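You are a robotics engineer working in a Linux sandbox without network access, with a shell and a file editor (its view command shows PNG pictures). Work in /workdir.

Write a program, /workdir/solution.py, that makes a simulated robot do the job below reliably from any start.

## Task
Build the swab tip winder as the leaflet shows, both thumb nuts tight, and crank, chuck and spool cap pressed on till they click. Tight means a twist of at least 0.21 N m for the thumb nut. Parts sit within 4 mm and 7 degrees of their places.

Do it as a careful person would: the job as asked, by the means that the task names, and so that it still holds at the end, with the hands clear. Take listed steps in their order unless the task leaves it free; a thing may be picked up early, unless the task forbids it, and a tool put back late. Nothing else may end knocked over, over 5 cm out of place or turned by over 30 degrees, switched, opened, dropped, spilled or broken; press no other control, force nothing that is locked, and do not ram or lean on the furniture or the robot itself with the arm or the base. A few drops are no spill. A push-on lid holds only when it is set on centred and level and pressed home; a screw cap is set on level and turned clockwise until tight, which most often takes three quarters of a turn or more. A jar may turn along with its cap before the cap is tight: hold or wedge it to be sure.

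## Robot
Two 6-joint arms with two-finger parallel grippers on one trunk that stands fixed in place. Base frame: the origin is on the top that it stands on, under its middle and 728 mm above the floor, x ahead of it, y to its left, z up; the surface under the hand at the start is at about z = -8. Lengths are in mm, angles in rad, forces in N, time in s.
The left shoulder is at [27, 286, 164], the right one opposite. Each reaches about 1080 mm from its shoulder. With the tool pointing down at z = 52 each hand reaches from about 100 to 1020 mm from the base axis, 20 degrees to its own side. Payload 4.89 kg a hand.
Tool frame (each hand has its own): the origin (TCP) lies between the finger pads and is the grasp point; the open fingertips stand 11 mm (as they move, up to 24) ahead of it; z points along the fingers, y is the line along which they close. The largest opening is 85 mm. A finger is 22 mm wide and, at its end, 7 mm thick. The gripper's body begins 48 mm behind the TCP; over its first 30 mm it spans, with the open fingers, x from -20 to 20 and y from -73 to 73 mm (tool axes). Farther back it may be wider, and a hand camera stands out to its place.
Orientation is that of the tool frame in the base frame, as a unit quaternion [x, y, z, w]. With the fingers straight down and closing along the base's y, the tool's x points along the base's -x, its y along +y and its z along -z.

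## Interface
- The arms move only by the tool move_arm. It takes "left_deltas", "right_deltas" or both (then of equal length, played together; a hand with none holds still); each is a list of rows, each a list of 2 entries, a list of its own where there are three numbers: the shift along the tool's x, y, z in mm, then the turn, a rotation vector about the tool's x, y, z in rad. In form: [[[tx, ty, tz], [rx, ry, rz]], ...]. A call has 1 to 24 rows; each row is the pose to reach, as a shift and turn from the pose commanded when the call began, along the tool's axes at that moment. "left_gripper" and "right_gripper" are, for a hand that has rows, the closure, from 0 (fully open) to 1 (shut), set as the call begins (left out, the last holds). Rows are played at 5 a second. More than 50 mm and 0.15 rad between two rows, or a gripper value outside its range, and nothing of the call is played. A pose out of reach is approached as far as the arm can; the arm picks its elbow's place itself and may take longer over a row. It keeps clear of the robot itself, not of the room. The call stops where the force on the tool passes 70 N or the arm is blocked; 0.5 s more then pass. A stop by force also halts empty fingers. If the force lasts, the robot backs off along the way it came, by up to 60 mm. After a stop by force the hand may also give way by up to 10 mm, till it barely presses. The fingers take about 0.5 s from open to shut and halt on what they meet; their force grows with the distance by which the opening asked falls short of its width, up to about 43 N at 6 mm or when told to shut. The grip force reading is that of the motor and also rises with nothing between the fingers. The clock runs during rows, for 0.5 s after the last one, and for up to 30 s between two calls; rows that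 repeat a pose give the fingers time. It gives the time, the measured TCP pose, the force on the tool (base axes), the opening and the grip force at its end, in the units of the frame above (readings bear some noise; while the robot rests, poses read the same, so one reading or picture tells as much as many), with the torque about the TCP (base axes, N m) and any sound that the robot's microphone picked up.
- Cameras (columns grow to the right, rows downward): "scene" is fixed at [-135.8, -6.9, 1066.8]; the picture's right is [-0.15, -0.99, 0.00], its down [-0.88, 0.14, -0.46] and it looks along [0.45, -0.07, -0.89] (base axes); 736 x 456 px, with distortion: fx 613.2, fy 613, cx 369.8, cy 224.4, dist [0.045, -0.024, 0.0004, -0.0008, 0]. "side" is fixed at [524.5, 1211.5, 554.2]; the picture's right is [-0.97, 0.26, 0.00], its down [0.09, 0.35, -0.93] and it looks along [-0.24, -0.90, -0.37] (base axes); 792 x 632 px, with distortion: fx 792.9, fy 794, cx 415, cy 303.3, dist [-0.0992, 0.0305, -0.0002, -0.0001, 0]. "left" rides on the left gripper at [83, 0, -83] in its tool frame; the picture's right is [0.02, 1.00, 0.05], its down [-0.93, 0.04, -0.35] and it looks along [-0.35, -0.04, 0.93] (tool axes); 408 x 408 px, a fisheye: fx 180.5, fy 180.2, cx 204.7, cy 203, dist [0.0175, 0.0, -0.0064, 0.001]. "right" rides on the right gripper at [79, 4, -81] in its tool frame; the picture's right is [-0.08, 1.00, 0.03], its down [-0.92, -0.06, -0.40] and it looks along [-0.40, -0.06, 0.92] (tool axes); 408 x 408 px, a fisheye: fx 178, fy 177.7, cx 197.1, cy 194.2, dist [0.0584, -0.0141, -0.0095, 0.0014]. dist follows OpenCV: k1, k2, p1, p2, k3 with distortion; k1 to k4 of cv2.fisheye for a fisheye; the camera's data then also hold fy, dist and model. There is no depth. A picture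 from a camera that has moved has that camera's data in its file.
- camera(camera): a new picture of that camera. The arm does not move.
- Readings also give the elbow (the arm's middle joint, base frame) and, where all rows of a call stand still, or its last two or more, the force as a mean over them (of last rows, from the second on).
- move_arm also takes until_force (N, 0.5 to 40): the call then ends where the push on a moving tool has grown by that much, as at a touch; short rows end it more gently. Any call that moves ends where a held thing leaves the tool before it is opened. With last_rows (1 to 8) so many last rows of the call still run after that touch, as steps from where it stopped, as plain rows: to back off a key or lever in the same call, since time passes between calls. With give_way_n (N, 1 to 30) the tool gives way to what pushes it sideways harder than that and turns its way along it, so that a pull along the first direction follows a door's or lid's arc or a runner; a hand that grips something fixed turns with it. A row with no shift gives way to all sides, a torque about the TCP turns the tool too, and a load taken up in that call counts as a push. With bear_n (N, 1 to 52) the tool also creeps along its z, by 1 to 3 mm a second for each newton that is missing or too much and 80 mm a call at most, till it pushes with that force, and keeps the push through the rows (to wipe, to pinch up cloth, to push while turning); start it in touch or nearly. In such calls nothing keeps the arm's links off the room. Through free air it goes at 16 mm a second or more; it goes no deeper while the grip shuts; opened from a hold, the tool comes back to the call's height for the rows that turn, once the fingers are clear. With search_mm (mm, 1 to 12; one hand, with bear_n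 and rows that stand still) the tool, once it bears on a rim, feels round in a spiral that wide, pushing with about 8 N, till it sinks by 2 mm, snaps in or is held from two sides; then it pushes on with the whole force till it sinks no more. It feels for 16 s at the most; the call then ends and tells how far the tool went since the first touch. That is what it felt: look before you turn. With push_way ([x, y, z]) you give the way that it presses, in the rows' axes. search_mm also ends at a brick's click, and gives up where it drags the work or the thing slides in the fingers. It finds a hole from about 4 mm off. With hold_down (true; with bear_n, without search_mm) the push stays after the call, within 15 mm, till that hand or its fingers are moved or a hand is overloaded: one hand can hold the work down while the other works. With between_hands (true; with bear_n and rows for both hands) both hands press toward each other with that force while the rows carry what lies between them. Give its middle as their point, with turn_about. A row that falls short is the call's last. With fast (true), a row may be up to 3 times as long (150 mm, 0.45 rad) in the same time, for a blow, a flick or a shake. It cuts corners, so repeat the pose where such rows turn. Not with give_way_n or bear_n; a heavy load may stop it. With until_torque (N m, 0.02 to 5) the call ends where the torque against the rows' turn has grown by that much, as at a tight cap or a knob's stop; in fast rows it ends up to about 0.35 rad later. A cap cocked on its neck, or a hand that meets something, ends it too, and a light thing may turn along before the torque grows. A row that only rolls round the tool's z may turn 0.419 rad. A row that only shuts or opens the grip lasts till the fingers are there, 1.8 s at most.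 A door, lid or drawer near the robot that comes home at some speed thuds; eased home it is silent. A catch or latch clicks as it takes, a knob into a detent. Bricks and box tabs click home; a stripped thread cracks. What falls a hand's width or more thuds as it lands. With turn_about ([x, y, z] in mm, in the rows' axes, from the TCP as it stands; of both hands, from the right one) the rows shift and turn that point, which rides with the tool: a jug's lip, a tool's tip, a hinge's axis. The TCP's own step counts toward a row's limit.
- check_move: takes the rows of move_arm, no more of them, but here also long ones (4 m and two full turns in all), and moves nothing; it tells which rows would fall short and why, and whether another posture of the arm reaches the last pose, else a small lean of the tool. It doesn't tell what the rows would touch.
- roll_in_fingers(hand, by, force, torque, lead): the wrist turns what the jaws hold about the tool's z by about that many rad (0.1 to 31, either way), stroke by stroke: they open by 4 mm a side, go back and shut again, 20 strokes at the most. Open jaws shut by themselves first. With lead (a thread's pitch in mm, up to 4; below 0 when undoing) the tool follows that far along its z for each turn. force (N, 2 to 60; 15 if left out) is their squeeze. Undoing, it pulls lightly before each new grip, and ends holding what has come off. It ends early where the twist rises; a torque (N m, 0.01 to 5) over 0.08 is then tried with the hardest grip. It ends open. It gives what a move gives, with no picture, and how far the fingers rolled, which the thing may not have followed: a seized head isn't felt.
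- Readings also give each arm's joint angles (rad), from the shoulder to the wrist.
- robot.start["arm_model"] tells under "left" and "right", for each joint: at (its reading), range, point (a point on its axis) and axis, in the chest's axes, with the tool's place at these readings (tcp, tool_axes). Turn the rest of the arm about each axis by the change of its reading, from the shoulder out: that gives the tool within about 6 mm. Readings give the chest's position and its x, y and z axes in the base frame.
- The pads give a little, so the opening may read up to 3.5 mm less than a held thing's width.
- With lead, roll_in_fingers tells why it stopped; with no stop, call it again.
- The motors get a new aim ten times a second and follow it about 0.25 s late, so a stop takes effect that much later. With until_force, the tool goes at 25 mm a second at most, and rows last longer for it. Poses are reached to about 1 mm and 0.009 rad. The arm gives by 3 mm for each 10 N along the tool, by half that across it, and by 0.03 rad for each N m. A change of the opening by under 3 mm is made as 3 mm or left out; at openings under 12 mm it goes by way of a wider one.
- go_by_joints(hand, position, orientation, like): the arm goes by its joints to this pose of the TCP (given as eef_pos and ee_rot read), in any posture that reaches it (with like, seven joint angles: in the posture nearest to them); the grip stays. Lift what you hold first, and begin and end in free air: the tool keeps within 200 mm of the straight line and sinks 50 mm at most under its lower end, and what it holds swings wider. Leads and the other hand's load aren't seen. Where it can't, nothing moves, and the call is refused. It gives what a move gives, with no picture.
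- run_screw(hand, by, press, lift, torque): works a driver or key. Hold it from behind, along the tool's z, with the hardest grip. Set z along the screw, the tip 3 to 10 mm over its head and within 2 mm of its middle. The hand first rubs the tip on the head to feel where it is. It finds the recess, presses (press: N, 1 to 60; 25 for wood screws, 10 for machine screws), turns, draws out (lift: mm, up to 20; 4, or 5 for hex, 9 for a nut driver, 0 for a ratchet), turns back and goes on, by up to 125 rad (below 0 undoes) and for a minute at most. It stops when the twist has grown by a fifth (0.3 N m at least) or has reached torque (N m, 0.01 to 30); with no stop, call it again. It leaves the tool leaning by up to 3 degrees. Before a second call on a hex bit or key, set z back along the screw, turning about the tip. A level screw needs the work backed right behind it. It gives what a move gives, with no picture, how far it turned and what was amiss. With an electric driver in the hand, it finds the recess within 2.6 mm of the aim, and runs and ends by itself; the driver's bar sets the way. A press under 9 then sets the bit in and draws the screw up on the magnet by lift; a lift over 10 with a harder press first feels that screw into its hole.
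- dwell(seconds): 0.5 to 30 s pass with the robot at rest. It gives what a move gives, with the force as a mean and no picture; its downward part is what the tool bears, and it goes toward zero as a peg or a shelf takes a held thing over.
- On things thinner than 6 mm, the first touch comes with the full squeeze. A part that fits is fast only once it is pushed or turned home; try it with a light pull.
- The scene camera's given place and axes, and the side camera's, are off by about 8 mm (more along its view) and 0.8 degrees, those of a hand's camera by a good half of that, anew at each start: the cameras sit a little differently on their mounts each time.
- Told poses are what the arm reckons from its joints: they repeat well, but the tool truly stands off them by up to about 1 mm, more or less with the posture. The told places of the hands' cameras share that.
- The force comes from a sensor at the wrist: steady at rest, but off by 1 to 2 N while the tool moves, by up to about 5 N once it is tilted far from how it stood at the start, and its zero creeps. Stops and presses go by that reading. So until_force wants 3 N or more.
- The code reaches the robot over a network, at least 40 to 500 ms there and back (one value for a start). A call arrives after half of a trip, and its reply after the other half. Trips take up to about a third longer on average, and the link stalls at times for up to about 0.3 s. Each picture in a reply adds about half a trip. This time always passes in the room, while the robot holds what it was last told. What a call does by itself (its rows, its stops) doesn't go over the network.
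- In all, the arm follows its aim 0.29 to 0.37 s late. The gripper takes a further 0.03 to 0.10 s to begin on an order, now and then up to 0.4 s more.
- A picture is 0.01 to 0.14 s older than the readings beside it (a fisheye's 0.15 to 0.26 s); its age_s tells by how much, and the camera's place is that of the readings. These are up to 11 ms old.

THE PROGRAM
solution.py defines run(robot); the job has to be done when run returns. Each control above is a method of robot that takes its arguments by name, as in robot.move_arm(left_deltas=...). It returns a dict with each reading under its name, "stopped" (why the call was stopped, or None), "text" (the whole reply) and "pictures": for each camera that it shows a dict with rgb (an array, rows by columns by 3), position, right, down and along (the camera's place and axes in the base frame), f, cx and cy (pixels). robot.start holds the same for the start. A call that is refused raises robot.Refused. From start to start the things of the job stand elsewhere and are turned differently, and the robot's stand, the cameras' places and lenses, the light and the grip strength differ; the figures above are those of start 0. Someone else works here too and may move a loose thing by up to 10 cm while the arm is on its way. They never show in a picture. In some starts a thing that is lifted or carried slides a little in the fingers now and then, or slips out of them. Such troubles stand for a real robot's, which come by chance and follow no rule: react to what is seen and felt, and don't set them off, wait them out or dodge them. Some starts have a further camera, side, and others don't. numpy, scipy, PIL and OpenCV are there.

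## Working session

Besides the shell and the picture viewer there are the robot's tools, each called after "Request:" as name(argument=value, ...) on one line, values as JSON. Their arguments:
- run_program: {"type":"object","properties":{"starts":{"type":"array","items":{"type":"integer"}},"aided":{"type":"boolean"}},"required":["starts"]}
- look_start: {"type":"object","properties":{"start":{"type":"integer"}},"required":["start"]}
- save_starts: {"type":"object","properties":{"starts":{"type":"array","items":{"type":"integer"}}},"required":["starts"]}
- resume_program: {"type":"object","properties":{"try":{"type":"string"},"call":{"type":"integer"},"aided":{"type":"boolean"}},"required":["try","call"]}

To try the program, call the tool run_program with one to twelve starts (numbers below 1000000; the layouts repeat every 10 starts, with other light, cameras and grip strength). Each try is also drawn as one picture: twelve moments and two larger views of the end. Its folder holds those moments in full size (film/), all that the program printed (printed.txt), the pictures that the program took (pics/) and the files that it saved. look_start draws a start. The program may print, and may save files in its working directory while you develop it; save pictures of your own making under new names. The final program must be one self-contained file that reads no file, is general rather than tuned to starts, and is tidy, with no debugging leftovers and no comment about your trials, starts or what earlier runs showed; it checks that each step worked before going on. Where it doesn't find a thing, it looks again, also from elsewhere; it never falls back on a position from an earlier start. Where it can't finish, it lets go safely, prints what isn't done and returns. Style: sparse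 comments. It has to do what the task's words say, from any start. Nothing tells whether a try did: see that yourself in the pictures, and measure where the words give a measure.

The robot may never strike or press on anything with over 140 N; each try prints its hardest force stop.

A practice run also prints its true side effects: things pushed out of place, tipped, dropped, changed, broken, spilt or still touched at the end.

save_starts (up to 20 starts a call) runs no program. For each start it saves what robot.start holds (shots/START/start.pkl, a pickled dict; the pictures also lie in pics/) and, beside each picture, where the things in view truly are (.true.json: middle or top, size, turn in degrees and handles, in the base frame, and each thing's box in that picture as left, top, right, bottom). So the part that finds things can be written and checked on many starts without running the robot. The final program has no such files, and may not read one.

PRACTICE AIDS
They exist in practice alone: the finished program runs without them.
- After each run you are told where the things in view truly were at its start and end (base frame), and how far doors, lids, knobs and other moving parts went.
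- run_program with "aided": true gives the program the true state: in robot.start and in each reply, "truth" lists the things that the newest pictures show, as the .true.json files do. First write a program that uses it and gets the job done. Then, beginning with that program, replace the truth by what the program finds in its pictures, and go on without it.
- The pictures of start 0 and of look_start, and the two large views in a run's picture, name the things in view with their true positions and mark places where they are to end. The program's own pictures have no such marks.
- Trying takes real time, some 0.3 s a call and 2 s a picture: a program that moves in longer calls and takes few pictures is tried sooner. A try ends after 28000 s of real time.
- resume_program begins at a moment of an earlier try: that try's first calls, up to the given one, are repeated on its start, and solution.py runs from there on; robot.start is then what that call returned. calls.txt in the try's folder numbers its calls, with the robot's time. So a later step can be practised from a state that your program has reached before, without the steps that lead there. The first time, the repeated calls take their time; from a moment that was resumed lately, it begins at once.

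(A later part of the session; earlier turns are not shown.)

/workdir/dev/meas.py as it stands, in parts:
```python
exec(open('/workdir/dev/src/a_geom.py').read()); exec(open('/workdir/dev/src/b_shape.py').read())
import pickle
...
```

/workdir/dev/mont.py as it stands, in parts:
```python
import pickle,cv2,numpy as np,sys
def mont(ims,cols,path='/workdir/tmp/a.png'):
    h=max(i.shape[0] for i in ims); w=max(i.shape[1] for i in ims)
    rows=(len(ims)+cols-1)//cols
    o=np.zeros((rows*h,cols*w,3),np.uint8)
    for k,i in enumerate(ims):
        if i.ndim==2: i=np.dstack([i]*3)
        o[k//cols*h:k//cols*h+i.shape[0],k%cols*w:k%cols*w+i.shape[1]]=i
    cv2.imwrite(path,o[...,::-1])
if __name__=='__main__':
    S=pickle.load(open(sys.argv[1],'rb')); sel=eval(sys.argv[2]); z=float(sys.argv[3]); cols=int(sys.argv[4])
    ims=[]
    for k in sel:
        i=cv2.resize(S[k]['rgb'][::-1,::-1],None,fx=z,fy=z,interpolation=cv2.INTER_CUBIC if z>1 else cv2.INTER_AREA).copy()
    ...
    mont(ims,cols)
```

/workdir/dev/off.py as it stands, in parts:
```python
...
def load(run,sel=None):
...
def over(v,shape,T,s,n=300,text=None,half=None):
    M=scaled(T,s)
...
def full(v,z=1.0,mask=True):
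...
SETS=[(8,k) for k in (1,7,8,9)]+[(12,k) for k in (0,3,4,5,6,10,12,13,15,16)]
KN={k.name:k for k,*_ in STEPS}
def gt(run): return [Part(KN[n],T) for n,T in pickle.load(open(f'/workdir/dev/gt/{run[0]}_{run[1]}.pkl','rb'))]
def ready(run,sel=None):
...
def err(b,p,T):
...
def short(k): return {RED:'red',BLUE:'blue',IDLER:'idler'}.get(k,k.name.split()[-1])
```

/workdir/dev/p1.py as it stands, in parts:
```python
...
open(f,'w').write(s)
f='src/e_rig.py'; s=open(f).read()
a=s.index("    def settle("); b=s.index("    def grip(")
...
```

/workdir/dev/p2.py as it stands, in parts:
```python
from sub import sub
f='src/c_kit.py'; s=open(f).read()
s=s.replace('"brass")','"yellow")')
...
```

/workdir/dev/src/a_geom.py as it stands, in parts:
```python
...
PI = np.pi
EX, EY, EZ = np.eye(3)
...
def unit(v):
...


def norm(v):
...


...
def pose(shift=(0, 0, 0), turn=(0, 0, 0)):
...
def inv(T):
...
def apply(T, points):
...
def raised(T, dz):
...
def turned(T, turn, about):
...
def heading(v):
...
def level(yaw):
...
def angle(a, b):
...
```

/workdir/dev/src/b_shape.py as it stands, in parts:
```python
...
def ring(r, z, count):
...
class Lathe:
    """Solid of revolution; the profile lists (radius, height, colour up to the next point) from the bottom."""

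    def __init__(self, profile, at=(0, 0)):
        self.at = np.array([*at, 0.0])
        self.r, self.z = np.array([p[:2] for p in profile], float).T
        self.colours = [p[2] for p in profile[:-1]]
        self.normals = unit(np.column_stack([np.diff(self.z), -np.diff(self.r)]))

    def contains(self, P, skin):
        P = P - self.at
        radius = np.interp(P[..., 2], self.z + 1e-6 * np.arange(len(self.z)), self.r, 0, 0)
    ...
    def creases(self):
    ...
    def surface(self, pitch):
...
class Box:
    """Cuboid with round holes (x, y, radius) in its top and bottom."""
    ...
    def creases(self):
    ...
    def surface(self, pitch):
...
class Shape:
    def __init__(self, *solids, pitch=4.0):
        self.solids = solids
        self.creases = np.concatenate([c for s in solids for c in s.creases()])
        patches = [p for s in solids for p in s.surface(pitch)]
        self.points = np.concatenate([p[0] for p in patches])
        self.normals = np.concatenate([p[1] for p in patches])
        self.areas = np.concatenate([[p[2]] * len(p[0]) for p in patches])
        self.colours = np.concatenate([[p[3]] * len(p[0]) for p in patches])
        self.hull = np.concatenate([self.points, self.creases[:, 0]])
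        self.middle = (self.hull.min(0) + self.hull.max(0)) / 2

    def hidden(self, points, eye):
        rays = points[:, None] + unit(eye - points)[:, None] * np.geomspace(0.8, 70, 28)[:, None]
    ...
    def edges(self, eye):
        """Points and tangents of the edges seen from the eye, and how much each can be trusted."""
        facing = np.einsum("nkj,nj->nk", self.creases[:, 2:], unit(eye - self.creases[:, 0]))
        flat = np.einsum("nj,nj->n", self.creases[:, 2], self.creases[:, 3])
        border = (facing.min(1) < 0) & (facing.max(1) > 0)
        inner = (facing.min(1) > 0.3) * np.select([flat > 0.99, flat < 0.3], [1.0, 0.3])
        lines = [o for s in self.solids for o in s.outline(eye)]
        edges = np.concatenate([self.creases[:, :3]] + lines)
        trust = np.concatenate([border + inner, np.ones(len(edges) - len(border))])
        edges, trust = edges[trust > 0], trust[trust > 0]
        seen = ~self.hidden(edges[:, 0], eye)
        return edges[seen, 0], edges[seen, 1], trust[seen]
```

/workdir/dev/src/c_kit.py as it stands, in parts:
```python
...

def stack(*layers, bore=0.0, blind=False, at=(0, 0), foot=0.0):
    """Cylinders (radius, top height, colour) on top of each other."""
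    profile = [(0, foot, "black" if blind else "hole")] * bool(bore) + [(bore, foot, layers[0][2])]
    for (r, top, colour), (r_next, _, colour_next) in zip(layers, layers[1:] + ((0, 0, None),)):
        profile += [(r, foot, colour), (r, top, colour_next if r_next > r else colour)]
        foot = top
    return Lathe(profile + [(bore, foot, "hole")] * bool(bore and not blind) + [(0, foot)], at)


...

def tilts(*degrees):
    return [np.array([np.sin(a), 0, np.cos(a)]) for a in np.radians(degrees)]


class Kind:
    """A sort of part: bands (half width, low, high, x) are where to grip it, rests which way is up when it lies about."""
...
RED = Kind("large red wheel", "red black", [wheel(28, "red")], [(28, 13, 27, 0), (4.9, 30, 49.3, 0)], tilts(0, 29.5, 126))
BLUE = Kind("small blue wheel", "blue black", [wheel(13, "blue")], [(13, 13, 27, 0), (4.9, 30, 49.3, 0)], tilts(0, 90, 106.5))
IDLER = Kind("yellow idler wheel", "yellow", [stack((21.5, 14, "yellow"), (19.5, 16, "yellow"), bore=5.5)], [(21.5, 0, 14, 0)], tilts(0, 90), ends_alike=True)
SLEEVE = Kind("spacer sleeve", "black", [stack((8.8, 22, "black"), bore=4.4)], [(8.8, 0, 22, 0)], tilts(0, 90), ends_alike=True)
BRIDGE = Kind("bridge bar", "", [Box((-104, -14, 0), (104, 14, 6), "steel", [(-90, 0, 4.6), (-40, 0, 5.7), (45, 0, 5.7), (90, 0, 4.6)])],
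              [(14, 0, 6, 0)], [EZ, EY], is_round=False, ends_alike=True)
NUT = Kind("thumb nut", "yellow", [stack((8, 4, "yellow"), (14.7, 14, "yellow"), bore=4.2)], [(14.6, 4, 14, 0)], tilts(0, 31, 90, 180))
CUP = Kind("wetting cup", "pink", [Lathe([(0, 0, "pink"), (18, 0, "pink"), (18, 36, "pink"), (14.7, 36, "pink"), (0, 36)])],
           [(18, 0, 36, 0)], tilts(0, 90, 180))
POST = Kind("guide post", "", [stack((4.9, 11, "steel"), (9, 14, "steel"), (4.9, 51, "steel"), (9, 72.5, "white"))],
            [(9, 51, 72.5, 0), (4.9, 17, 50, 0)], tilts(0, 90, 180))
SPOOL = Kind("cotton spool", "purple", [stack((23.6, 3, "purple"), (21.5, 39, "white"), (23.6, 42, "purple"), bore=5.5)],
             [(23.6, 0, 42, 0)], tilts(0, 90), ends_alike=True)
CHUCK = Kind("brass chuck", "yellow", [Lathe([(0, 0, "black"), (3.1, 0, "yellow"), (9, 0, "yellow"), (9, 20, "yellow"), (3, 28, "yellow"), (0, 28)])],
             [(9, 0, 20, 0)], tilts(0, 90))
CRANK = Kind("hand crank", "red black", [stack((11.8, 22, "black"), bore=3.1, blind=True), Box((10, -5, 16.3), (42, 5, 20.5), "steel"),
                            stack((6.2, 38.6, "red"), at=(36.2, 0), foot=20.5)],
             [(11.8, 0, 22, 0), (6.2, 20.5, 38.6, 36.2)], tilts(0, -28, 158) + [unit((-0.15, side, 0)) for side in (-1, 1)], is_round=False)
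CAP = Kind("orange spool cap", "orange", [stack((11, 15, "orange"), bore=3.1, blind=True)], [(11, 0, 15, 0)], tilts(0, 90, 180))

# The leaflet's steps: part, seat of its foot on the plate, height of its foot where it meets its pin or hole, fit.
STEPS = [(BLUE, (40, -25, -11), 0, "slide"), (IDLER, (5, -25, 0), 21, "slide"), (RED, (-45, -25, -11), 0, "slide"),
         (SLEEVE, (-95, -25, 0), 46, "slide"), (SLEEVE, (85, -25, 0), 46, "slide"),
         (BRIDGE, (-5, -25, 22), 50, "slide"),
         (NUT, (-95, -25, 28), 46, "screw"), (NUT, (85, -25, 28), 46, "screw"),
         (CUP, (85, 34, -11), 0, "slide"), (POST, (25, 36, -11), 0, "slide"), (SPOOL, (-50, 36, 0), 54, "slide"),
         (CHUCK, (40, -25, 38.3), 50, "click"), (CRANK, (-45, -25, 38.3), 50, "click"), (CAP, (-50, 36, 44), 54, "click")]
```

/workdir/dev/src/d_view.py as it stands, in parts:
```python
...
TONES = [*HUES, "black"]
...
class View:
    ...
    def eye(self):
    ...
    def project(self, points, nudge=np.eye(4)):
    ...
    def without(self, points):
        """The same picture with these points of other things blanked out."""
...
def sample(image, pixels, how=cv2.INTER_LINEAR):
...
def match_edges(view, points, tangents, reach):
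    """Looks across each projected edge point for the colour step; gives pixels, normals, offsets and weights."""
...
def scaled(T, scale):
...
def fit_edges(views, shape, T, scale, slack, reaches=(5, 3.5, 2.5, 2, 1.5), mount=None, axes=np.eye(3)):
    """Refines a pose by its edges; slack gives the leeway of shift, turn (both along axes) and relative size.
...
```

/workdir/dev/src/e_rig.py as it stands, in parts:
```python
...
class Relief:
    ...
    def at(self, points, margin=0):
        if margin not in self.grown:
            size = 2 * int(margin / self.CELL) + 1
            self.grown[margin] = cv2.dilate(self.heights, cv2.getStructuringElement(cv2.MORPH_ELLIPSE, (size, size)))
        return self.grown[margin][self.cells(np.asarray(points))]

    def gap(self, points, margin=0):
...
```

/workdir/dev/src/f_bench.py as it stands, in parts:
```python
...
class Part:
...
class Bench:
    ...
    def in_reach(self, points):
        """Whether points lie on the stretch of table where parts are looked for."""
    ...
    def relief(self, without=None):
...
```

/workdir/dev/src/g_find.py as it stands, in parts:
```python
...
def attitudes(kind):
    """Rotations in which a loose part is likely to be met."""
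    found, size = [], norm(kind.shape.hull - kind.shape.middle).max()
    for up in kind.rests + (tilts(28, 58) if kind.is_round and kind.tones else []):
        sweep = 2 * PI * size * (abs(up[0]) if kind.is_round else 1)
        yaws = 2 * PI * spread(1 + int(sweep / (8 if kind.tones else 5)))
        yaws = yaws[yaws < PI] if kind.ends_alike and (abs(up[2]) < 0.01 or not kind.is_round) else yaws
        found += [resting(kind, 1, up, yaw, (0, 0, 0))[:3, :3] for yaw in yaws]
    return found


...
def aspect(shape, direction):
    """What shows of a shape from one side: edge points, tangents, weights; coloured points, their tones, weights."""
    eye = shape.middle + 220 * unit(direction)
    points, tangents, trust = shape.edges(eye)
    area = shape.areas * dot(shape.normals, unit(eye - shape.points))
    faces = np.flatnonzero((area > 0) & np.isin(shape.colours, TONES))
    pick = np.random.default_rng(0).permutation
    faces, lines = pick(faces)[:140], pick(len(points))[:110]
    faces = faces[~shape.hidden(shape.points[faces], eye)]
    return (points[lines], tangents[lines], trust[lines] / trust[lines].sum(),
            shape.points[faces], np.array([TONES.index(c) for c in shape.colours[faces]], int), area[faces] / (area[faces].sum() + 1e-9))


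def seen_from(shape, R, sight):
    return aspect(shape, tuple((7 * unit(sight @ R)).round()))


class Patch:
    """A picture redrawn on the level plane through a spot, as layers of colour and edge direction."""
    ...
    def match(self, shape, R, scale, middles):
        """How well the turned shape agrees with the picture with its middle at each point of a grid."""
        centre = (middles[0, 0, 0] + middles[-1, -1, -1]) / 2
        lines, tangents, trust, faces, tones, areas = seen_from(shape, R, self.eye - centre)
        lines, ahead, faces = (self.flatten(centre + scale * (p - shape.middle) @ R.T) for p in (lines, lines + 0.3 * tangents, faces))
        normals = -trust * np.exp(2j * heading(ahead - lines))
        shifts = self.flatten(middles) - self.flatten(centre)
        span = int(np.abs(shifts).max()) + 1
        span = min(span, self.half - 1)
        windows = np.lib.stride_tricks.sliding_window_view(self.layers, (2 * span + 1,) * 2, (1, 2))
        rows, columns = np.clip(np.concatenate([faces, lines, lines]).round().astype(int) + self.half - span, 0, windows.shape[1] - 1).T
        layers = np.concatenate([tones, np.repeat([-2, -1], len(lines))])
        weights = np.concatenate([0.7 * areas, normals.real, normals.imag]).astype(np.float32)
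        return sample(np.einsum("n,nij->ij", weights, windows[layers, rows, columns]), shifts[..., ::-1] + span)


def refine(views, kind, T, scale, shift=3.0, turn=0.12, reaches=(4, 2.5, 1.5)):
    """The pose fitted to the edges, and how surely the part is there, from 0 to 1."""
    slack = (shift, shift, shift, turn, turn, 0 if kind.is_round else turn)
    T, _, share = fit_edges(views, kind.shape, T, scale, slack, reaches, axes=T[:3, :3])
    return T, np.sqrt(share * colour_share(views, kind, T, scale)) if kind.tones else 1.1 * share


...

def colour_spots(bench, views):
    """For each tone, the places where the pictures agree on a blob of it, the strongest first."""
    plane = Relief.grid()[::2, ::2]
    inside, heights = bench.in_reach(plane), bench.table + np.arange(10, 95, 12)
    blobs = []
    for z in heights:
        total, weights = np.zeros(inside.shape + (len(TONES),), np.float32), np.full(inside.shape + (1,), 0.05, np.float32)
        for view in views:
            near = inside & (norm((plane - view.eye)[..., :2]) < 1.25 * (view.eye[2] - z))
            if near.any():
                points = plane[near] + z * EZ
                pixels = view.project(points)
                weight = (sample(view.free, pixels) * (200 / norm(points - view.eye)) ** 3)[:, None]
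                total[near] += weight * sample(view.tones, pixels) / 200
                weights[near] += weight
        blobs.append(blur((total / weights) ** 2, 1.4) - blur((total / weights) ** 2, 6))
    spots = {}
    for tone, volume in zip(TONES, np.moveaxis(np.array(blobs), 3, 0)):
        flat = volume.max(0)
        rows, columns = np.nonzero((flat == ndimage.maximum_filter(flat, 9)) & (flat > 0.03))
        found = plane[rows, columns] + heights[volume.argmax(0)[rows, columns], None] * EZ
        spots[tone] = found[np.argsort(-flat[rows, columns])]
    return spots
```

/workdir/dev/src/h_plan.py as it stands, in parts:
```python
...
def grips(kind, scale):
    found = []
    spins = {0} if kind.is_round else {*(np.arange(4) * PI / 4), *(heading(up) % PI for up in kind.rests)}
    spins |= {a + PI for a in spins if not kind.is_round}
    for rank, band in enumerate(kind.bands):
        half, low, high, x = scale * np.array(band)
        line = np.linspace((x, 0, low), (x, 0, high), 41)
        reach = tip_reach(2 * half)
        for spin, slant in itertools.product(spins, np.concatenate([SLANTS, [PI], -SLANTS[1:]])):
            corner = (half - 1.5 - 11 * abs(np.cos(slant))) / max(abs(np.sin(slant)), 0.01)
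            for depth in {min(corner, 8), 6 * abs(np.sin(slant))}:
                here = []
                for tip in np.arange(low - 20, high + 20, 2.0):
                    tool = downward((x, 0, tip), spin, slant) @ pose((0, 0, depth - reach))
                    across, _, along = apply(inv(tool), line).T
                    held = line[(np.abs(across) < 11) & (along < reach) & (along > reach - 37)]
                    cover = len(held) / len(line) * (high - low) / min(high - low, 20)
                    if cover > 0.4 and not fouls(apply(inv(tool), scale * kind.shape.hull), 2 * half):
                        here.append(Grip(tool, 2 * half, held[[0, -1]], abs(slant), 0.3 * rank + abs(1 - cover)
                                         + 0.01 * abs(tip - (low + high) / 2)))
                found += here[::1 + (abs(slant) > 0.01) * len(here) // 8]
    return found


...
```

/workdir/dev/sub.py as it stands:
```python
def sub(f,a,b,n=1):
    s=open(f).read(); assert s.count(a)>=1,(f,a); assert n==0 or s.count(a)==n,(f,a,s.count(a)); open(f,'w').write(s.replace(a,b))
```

View /workdir/tmp/a.png

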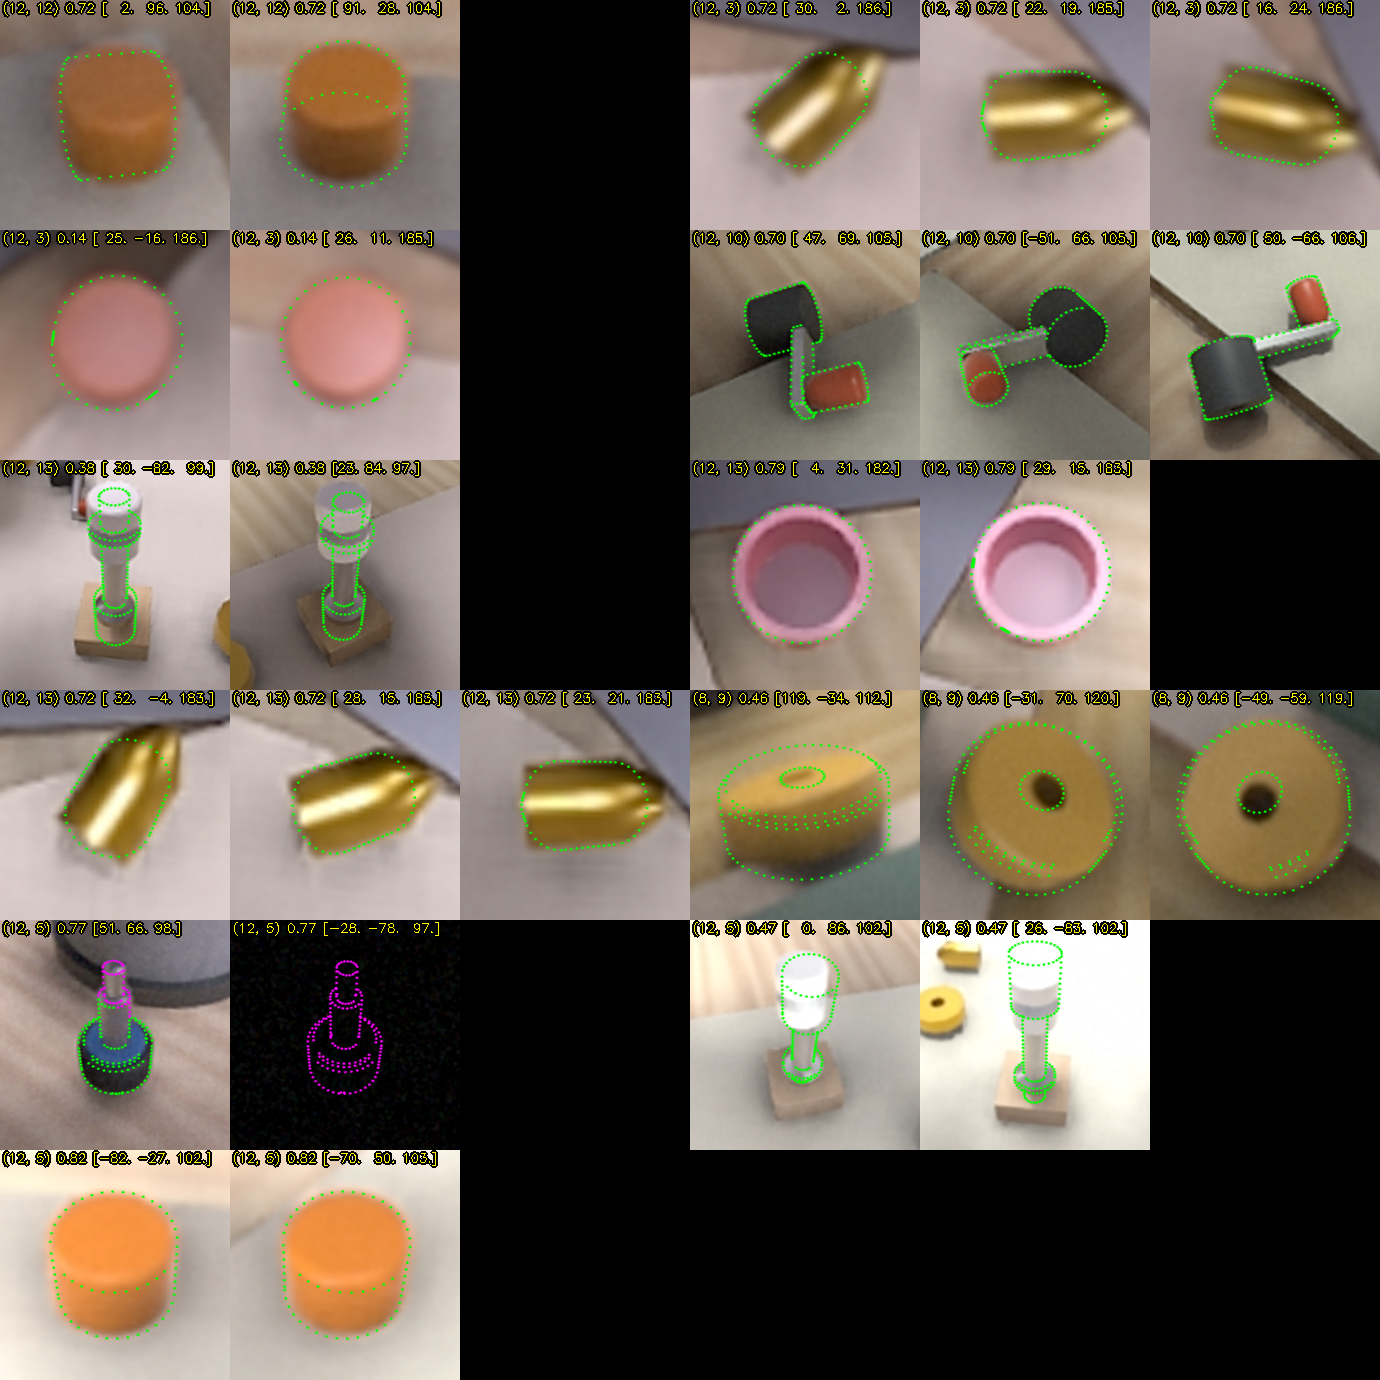

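```bash
cd /workdir/dev; cat > p3.py <<'E'
from sub import sub
f='src/c_kit.py'; s=open(f).read()
a=s.index('def stack('); b=s.index('def tilts(')
s=s[:a]+'''def stack(*layers, at=(0, 0), foot=0.0):
    """Cylinders (radius, top height, colour) on top of each other."""
    profile = [(0, foot, layers[0][2])]
    for (r, top, colour), (r_next, _, colour_next) in zip(layers, layers[1:] + ((0, 0, None),)):
        profile += [(r, foot, colour), (r, top, colour_next if r_next > r else colour)]
        foot = top
    return Lathe(*profile, (0, foot), at=at)


def wheel(r, colour):
    return Lathe((0, 0, "steel"), (4.9, 0), (4.9, 11, "yellow"), (11, 11), (11, 13, "black"), (r, 13), (r, 27), (r - 2, 28.7, colour),
                 (4.9, 28.7, "steel"), (4.9, 49.3), (3, 49.3), (3, 61), (0, 61))


'''+s[b:]
a=s.index('IDLER = '); b=s.index("# The leaflet's steps")
s=s[:a]+'''IDLER = Kind("yellow idler wheel", "yellow",
             [Lathe((0, 0, "hole"), (5.3, 0, "yellow"), (20, 0), (21.5, 1.5), (21.5, 14.5), (20, 16), (5.3, 16, "hole"), (0, 16))],
             [(21.5, 1, 15, 0)], tilts(0, 90), ends_alike=True)
SLEEVE = Kind("spacer sleeve", "black", [Lathe((0, 0, "black"), (4.4, 0), (8.8, 0), (8.8, 22), (4.4, 22), (0, 22))],
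              [(8.8, 0, 22, 0)], tilts(0, 90), ends_alike=True)
BRIDGE = Kind("bridge bar", "", [Box((-104, -14, 0), (104, 14, 6), "steel", [(-90, 0, 4.6), (-40, 0, 5.7), (45, 0, 5.7), (90, 0, 4.6)])],
              [(14, 0, 6, 0)], [EZ], is_round=False, ends_alike=True)
NUT = Kind("thumb nut", "yellow", [Lathe((0, 0, "hole"), (4.2, 0, "yellow"), (8, 0), (8, 4), (14.7, 4), (14.7, 14), (4.2, 14, "hole"), (0, 14))],
           [(14.6, 4, 14, 0)], tilts(0, 31, 90, 180))
CUP = Kind("wetting cup", "pink", [Lathe((0, 0, "pink"), (18, 0), (18, 36), (14.7, 36, "hole"), (0, 36))],
           [(18, 0, 36, 0)], tilts(0, 90, 180))
POST = Kind("guide post", "", [stack((4.9, 11, "steel"), (9, 14, "steel"), (4.9, 51, "steel"), (9, 59.5, "white"), (6.5, 64, "white"),
                                     (9, 72.5, "white"))],
            [(9, 51, 72.5, 0), (4.9, 17, 50, 0)], tilts(0, 90, 180))
SPOOL = Kind("cotton spool", "purple",
             [Lathe((0, 0, "hole"), (5.5, 0, "purple"), (23.6, 0), (23.6, 3), (21.5, 3, "white"), (21.5, 39, "purple"), (23.6, 39),
                    (23.6, 42), (5.5, 42, "hole"), (0, 42))],
             [(23.6, 0, 42, 0)], tilts(0, 90), ends_alike=True)
CHUCK = Kind("brass chuck", "yellow", [Lathe((0, 0, "black"), (3.1, 0, "yellow"), (9, 0), (9, 19), (3, 28), (0, 28))],
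             [(9, 0, 19, 0)], tilts(0, 90))
CRANK = Kind("hand crank", "red black",
             [Lathe((0, 0, "black"), (3.1, 0), (11.8, 0), (11.8, 22), (0, 22)), Box((10, -5, 16.3), (42, 5, 20.5), "steel"),
              Lathe((0, 20.5, "red"), (5, 20.5), (6.6, 23.5), (6.6, 36.5), (4.5, 39), (0, 39), at=(36.2, 0))],
             [(11.8, 0, 22, 0), (6.4, 21, 38, 36.2)], tilts(0, -28, 158) + [unit((-0.15, side, 0)) for side in (-1, 1)], is_round=False)
CAP = Kind("orange spool cap", "orange", [Lathe((0, 0, "black"), (3.1, 0, "orange"), (11, 0), (11, 13), (9.3, 15), (0, 15))],
           [(11, 0, 14, 0)], tilts(0, 90, 180))

'''+s[b:]
s=s.replace('(40, -25, 38.3)','(40, -25, 40)').replace('(-45, -25, 38.3)','(-45, -25, 40)').replace('(-50, 36, 44)','(-50, 36, 45)').replace('(5, -25, 0), 21','(5, -25, 1), 21')
open(f,'w').write(s)
f='src/b_shape.py'
sub(f,'''(radius, height, colour up to the next point) from the bottom."""

    def __init__(self, profile, at=(0, 0)):''','''(radius, height, and the colour where it changes) from the bottom."""

    def __init__(self, *profile, at=(0, 0)):''')
sub(f,'[p[2] for p in profile[:-1]]','list(itertools.accumulate((p[2] if len(p) > 2 else None for p in profile), lambda old, new: new or old))')
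sub(f,'np.select([flat > 0.99, flat < 0.3], [1.0, 0.3])','np.select([flat > 0.99, flat < 0.3, flat < 0.8], [1.0, 0.3, 0.15])')
sub(f,'''        edges, trust = edges[trust > 0]''','''        trust = trust * norm(np.cross(edges[:, 1], unit(eye - edges[:, 0])))
        edges, trust = edges[trust > 0]''')
sub(f,'''self.hull.max(0)) / 2
''','''self.hull.max(0)) / 2
        self.size = norm(self.hull - self.middle).max()
''')
E
python3 p3.py; cat > v7.py <<'E'
from off import *
rig,V,X=load((10,4),lambda k,s:'side' in s['tag'])
S=pickle.load(open('../runs/010_start4/shots.pkl','rb'))
ims=[]; V=[v for v in V if 'part' in S[v.k]]
for a,b in zip(V[::2],V[1::2]):
    k=KN[a.tag.split('side ')[1]]; T=S[a.k]['part']
    if k not in (BLUE,IDLER,POST,CHUCK,CRANK,CAP): continue
    for v in (a,b): v.free[:]=1
    T2,_,sh=fit_edges([a,b],k.shape,T,.955,(2,2,2,.03,.03,0,0),(3,2,1.5))
    ims+=[over(v,k.shape,T2,.955,300) for v in (a,b)]
mont(ims,4)
E
python3 v7.py
```

```text
(no output)
```

View /workdir/tmp/a.png

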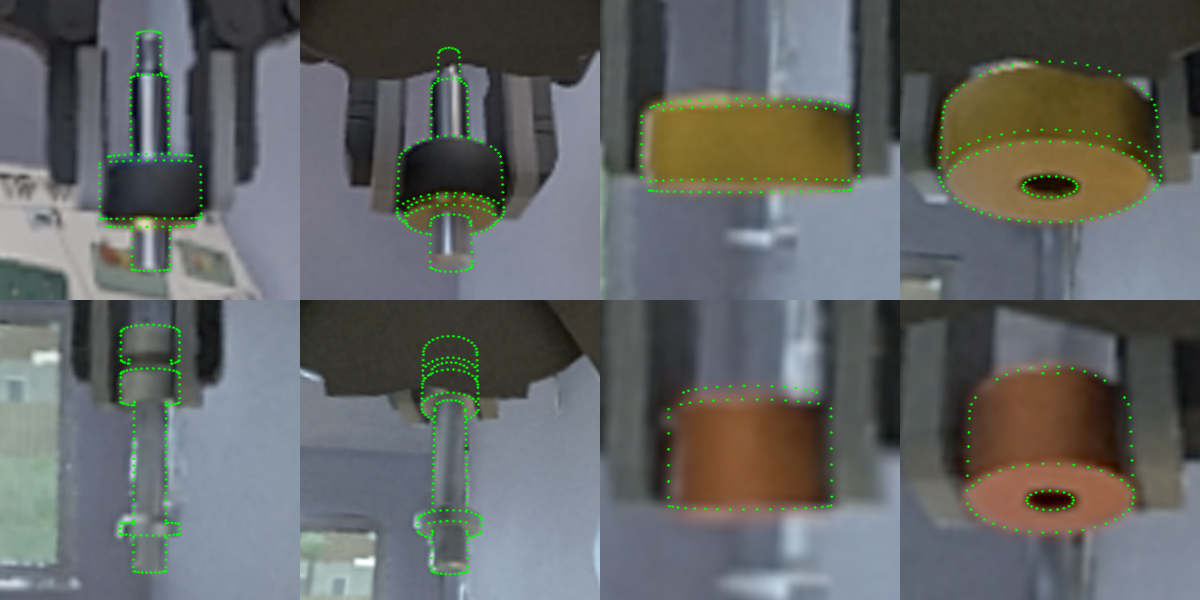

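```bash
cd /workdir/dev; cat > p4.py <<'E'
from sub import sub
f='src/g_find.py'; s=open(f).read()
a=s.index('def refine('); b=s.index('def colour_spots(')
s=s[:a]+'''def appraise(views, kind, T, scale):
    """The sum of the evidence for a part at this pose, and how surely it is there, from 0 to 1."""
    edges, colours = np.array([0, 3.0]), np.array([0, 1.0])
    for view in views:
        points, tangents, trust = kind.shape.edges(apply(inv(scaled(T, scale)), view.eye))
        offset, weight, free = match_edges(view, apply(T, scale * points), tangents @ T[:3, :3].T, 2)[2:]
        edges += trust @ (weight * np.exp(-offset ** 2)), trust @ free
        if kind.tones:
            faces, tones, areas = seen_from(kind.shape, T[:3, :3], view.eye - apply(T, scale * kind.shape.middle))[3:]
            pixels = view.project(apply(T, scale * faces))
            areas = areas * (sample(view.free, pixels) > 0.99)
            colours += areas @ sample(view.tones, pixels)[np.arange(len(tones)), tones] / 200, areas.sum()
    sure = np.sqrt(edges[0] / edges[1]) * colours[0] / colours[1] if kind.tones else 1.1 * edges[0] / edges[1]
    return edges @ (1.5, -0.35) + colours @ (2, -1), sure


def best_views(views, spot, count):
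    """The pictures that show the spot closest and from the most different sides."""
    around, chosen = spot + ring(10, 0, 8)[0], []
    sights = np.array([v.eye - spot for v in views]).reshape(-1, 3)
    worth = [sample(v.free, v.project(around)).mean() for v in views] * unit(sights)[:, 2] * (200 / norm(sights)) ** 1.5
    worth[worth < 0.12] = 0
    while len(chosen) < count and worth.any():
        k = worth.argmax()
        chosen.append(views[k])
        worth *= np.minimum(1, 0.3 + 1.5 * norm(unit(sights) - unit(sights[k])))
        worth[k] = 0
    return chosen


def settled(kind, T, scale):
    """The nearest pose in which the part could rest on a level surface."""
    up = T[2, :3]
    rests = np.array(kind.rests + [-r for r in kind.rests if kind.ends_alike])
    if kind.is_round:
        rests = np.abs(rests[:, :1]) * level(heading(up)) + rests * EZ
    rest = T[:3, :3] @ rests[np.argmax(rests @ up)]
    return turned(T, unit(np.cross(rest, EZ)) * angle(rest, EZ), apply(T, scale * kind.shape.middle))


class Scene:
    """The pictures of one spot, with the other parts blanked out, in which a part of one kind is sought."""

    def __init__(self, bench, views, kind, spot, part=None):
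        self.bench, self.kind, self.spot, self.scale, self.relief = bench, kind, spot, bench.scale, bench.relief(part)
        others = [bench.cloud(p) for p in bench.parts if p is not part and norm(p.pose[:3, 3] - spot) < kind.shape.size + 170]
        self.views = best_views([v.without(np.concatenate(others)) if others else v for v in best_views(views, spot, 7)], spot, 5)

    def fit(self, T, at_rest):
        """Fits a pose to the edges, either as resting on the level or as propped up; gives pose, evidence and sureness."""
        kind, scale, floor = self.kind, self.scale, self.bench.floor
        T = settled(kind, T, scale) if at_rest else T
        cloud = apply(T, scale * kind.shape.hull)
        even, drop = self.relief.at(cloud, 4).max() < floor.at(cloud, -4).min() + 1.5, floor.gap(cloud, -4)
        if at_rest:
            T, slack = raised(T, -drop * (abs(drop) < 7)), (3, 3, 0.7 if even else 2, 0, 0, 0.15)
        else:
            slack = (3, 3, 3, 0.2, 0.2, 0.2)
        T = fit_edges(self.views, kind.shape, T, scale, slack, (4, 3, 2, 1.5))[0]
        cloud = apply(T, scale * kind.shape.hull)
        astray = max(0, -floor.gap(cloud, -4) - 1.5) + max(0, self.relief.gap(cloud, 4) - 1.5)
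        odds = np.exp(-astray / 20) * (1 if at_rest else 0.7 if even else 0.88) * (1 if kind.ends_alike else 1 + 0.03 * T[2, 2])
        evidence, sure = appraise(self.views, kind, T, scale)
        return T, evidence * odds, sure * np.exp(-astray / 20)

    def refit(self, *poses):
        return max((self.fit(T, at_rest) for T in poses for at_rest in (True, False)), key=lambda found: found[1])

    def search(self, leeway, *guesses):
        """The best fit among all the ways the part may lie with its middle that near the spot."""
        kind, shape, spot, scale = self.kind, self.kind.shape, self.spot, self.scale
        if not self.views:
            return None, 0.0, 0.0
        patches = [Patch(view, spot, 1.5 * shape.size + leeway + 30) for view in self.views[:4]]
        ticks = np.arange(-leeway, leeway + 1, 2.0)
        plane = spot * (1, 1, 0) + ticks[:, None, None] * EX + ticks[:, None] * EY
        low, high = self.bench.floor.at(plane, -16).min(), self.relief.at(plane, 80 if kind is BRIDGE else 16).max()
        feet = np.arange(np.clip(spot[2] - shape.size - 12, low, high), np.clip(spot[2] + 8, low, high) + 2, 3.0)

        def attempt(R):
            middles = plane + (feet - scale * ((shape.creases[:, 0] - shape.middle) @ R[2]).min())[:, None, None, None] * EZ
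            scores = sum(patch.match(shape, R, scale, middles) for patch in patches)
            T = np.eye(4)
            T[:3] = np.column_stack([R, middles.reshape(-1, 3)[scores.argmax()] - scale * R @ shape.middle])
            return T, scores.max()

        tried, leaders = sorted(map(attempt, attitudes(kind)), key=lambda found: -found[1]), []
        for T, score in tried:
            if len(leaders) < 4 and all(norm((T - L)[:3, 2 * kind.is_round:3].T).max() > 0.6 and score > 0.6 * tried[0][1] for L in leaders):
                for spin in np.geomspace(6, 1.5, 12 if leaders else 36) / shape.size:
                    nudge = pose(turn=spin * self.bench.rig.random.normal(size=3))[:3, :3]
                    T, score = max((T, score), attempt(nudge @ T[:3, :3]), key=lambda found: found[1])
                leaders.append(T)
        if kind is BRIDGE:
            leaders = [self.refit(*leaders)[0] @ pose(turn=(0, 0, a)) for a in (0, PI)]
        return self.refit(*leaders, next(T for T, _ in tried if T[2, 2] > 0.99), *guesses)


'''+s[b:]+'''

def hunt(bench, views, kind, spots, near):
    """Looks for one more part of this kind at the blobs of its colours; a colourless one is sought all round a point."""
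    if kind.tones:
        known = np.concatenate([bench.cloud(p)[::5] for p in bench.parts] + [np.full((1, 3), 1e4)])
        lists = [[s for s in spots[tone] if norm((known - s) * (1, 1, 0.3)).min() > 7][:7] for tone in kind.tones]
        places, leeway = [s for group in itertools.zip_longest(*lists) for s in group if s is not None], 30 if kind is RED else 24
    else:
        steps = sorted(itertools.product(range(-3, 4), range(-3, 4), [0]), key=norm)[1:]
        places, leeway = near + 56.0 * np.array(steps), 32
        places[:, 2] = bench.floor.at(places) + 10
        places = [near, *places[bench.in_reach(places)]]
    best = None, 0.0, 0.0
    for spot in places:
        best = max(best, Scene(bench, views, kind, spot).search(leeway), key=lambda found: found[2])
        if best[2] > (0.66 if kind.tones else 0.46):
            break
    return best[0], best[2]
'''
s=s.replace("    found, size = [], norm(kind.shape.hull - kind.shape.middle).max()\n    for up in kind.rests + (tilts(28, 58) if kind.is_round and kind.tones else []):\n        sweep = 2 * PI * size *",
"""    found = []
    propped = tilts(28, 58) if kind.is_round else [unit((x, side, z)) for side in (-1, 1) for x, z in ((0.3, 0.35), (-0.6, -0.3))]
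    for up in kind.rests + (propped if kind.tones else []):
        sweep = 2 * PI * kind.shape.size *""")
a=s.index("    pick = np.random"); b=s.index("def seen_from(")
s=s[:a]+'''    shuffle = np.random.default_rng(0).permutation
    area *= max(1, len(faces) / 140) / (0.8 * shape.size)
    faces, lines = shuffle(faces)[:140], shuffle(len(points))[:110]
    faces = faces[~shape.hidden(shape.points[faces], eye)]
    return (points[lines], tangents[lines], trust[lines] * len(points) / len(lines),
            shape.points[faces], np.array([TONES.index(c) for c in shape.colours[faces]], int), area[faces])


'''+s[b:]
s=s.replace("[0.7 * areas, normals.real","[areas, normals.real")
s=s.replace('''        return sample(np.einsum("n,nij->ij", weights, windows[layers, rows, columns]), shifts[..., ::-1] + span)''',
'''        return sample(np.einsum("n,nij->ij", weights, windows[layers, rows, columns]), shifts[..., ::-1] + span) - 0.2 * trust.sum()''')
s=s.replace('''        span = int(np.abs(shifts).max()) + 1
        span = min(span, self.half - 1)''','''        span = min(int(np.abs(shifts).max()) + 1, self.half - 1)''')
open(f,'w').write(s)
sub('src/e_rig.py','''        if margin not in self.grown:
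            size = 2 * int(margin / self.CELL) + 1
            self.grown[margin] = cv2.dilate(self.heights, cv2.getStructuringElement(cv2.MORPH_ELLIPSE, (size, size)))''',
'''        """The greatest height within the margin round each point; with a negative margin, the least."""
        if margin not in self.grown:
            disc = cv2.getStructuringElement(cv2.MORPH_ELLIPSE if margin < 20 else cv2.MORPH_RECT, (2 * int(abs(margin) / self.CELL) + 1,) * 2)
            self.grown[margin] = (cv2.dilate if margin > 0 else cv2.erode)(self.heights, disc)''')
E
python3 p4.py
cat > g7.py <<'E'
from off import *
ORDER=[SPOOL,CUP,IDLER,RED,BLUE,CRANK,CAP,NUT,NUT,CHUCK,BRIDGE,POST,SLEEVE,SLEEVE]
for run in SETS[int(sys.argv[1])::2]:
    b,A=ready(run); G=gt(run); t0=time.time(); V=[v for v in A if 0<v.k<17 or 'survey' in v.tag]
    S=colour_spots(b,V); rep=[]; M=scaled(b.rig.bench,b.scale)
    near=lambda k:apply(M,(-340,45,-7) if k is BRIDGE else (335,45,17))
    def show(k,T,q):
        if T is None: return f'{short(k)} NONE'
        e=min(err(b,p,T) for p in G if p.kind is k); return f'{short(k)} {q*100:.0f}'+(f' !{e[0]:.0f},{e[1]:.0f}' if e[0]>2.5 or e[1]>8 else '')
    for k in ORDER:
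        T,q=hunt(b,V,k,S,near(k)); rep.append(show(k,T,q))
        if T is not None: b.parts.append(Part(k,T))
    print(run,f'{time.time()-t0:.0f}s','; '.join(rep)); rep=[]
    for p in b.parts:
        k=p.kind; c=apply(p.pose,b.scale*k.shape.middle)
        W=[v for v in A if k.name in v.tag and any(u['name']==k.name and norm(u['centre']-c)<14 for u in v.truth)]
        T,_,q=Scene(b,W+V,k,c,p).search(14,p.pose); rep.append(show(k,T,q))
    print('     close:','; '.join(r for r in rep if '!' in r or int(r.split()[1])<55))
    if len(sys.argv)>2: print('     false:','; '.join(f'{short(k)} {hunt(b,V,k,S,near(k))[1]*100:.0f}' for k in dict.fromkeys(ORDER) if k.tones or sys.argv[2]=='all'))
E
export OMP_NUM_THREADS=1 OPENBLAS_NUM_THREADS=1; time (python3 g7.py 0 f & python3 g7.py 1 f; wait)
```

```text
(8, 7) 17s spool 77; cup 61; idler 73; red 76; blue 60; crank 70; cap 83; nut 69; nut 69; chuck 54; bar 77; post 65; sleeve 81; sleeve 75
     close: 
     false: spool 0; cup 1; idler 11; red 64; blue 34; crank 41; cap 46; nut 10; chuck 12; sleeve 71
(8, 9) 28s spool 70; cup 63; idler 77; red 70; blue 57; crank 65; cap 69; nut 69; nut 46; chuck 55; bar 62; post 54; sleeve 73; sleeve 62
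     close: post 47
     false: spool 0; cup 0; idler 0; red 32; blue 39; crank 33; cap 56; nut 0; chuck 0; sleeve 52
(12, 3) 24s spool 78; cup 76; idler 76; red 74; blue 51; crank 76; cap 65 !498,90; nut 54; nut 50 !98,90; chuck 33 !187,53; bar 71; post 62; sleeve 67; sleeve 68
     close: cap 59 !500,0; nut 52 !98,100; chuck 32 !194,50
     false: spool 0; cup 0; idler 0; red 67; blue 58; crank 53; cap 62; nut 0; chuck 0; sleeve 71
(12, 5) 19s spool 75; cup 70; idler 81; red 72; blue 56; crank 68; cap 66; nut 83; nut 72; chuck 76; bar 75; post 50; sleeve 69; sleeve 63
     close: post 54
     false: spool 1; cup 8; idler 10; red 64; blue 28; crank 48; cap 67; nut 13; chuck 13; sleeve 43
(12, 10) 23s spool 82; cup 56; idler 82; red 76; blue 57 !328,0; crank 61; cap 80; nut 75; nut 76; chuck 68 !3,2; bar 84; post 63; sleeve 79; sleeve 79
(8, 1) 30s spool 74; cup 65; idler 77; red 55; blue 60; crank 63; cap 75; nut 75; nut 75; chuck 61; bar 66; post 55; sleeve 71; sleeve 62
     close: 
     false: spool 3; cup 5; idler 8; red 42; blue 30; crank 46; cap 65; nut 9; chuck 9; sleeve 64
(8, 8) 23s spool 72; cup 68; idler 74; red 62; blue 58; crank 68; cap 75; nut 67 !1,9; nut 69; chuck 52; bar 72; post 62; sleeve 77; sleeve 72
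     close: 
     false: spool 0; cup 5; idler 0; red 46; blue 24; crank 36; cap 50; nut 0; chuck 0; sleeve 34
(12, 0) 24s spool 80; cup 68; idler 80; red 71; blue 59; crank 63; cap 80; nut 79; nut 79; chuck 72; bar 73; post 64; sleeve 75; sleeve 76
     close: 
     false: spool 5; cup 23; idler 7; red 64; blue 43; crank 44; cap 65; nut 13; chuck 14; sleeve 57
(12, 4) 17s spool 74; cup 77; idler 79; red 72; blue 57; crank 73; cap 78; nut 57; nut 42; chuck 74; bar 77; post 61; sleeve 73; sleeve 74
     close: nut 46
     false: spool 2; cup 1; idler 3; red 67; blue 36; crank 36; cap 59; nut 0; chuck 7; sleeve 50
(12, 6) 32s spool 72; cup 57; idler 75; red 58 !112,11; blue 50; crank 66; cap 63; nut 75; nut 72; chuck 63; bar 65; post 50; sleeve 70; sleeve 65Traceback (most recent call last):
  File "/workdir/dev/g7.py", line 18, in <module>
    print('     close:','; '.join(r for r in rep if '!' in r or int(r.split()[1])<55))
                        ~~~~~~~~~^^^^^^^^^^^^^^^^^^^^^^^^^^^^^^^^^^^^^^^^^^^^^^^^^^^^
  File "/workdir/dev/g7.py", line 18, in <genexpr>
    print('     close:','; '.join(r for r in rep if '!' in r or int(r.split()[1])<55))
                                                                ~~~^^^^^^^^^^^^^^
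ValueError: invalid literal for int() with base 10: 'NONE'
Traceback (most recent call last):
  File "/workdir/dev/g7.py", line 18, in <module>
    print('     close:','; '.join(r for r in rep if '!' in r or int(r.split()[1])<55))
                        ~~~~~~~~~^^^^^^^^^^^^^^^^^^^^^^^^^^^^^^^^^^^^^^^^^^^^^^^^^^^^
  File "/workdir/dev/g7.py", line 18, in <genexpr>
    print('     close:','; '.join(r for r in rep if '!' in r or int(r.split()[1])<55))
                                                                ~~~^^^^^^^^^^^^^^
ValueError: invalid literal for int() with base 10: 'NONE'

real	4m27.518s
user	8m35.941s
sys	0m1.243s
```

```bash
cd /workdir/dev; cat > g8.py <<'E'
from off import *
ims=[]
for run in eval(sys.argv[1]):
    b,V=ready(run,lambda k,s:0<k<17 or 'survey' in s['tag']); b.parts=gt(run); S=colour_spots(b,V)
    for k in eval(sys.argv[2]):
        T,q=hunt(b,V,k,S,None)
        if T is None: ims+=[np.zeros((170,170,3),np.uint8)]*2; continue
        c=apply(T,b.scale*k.shape.middle); W=Scene(b,V,k,c).views*2
        ims+=[over(v,k.shape,T,b.scale,170,text=f'{q:.2f} {apply(inv(b.rig.bench),c).round().astype(int)}',half=45) for v in W[:2]] or [np.zeros((170,170,3),np.uint8)]*2
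mont(ims,10)
E
python3 g8.py "[(8,7),(12,3),(12,5),(12,10),(12,6)]" "[RED,BLUE,CRANK,CAP,SLEEVE]"
```

```text
(no output)
```

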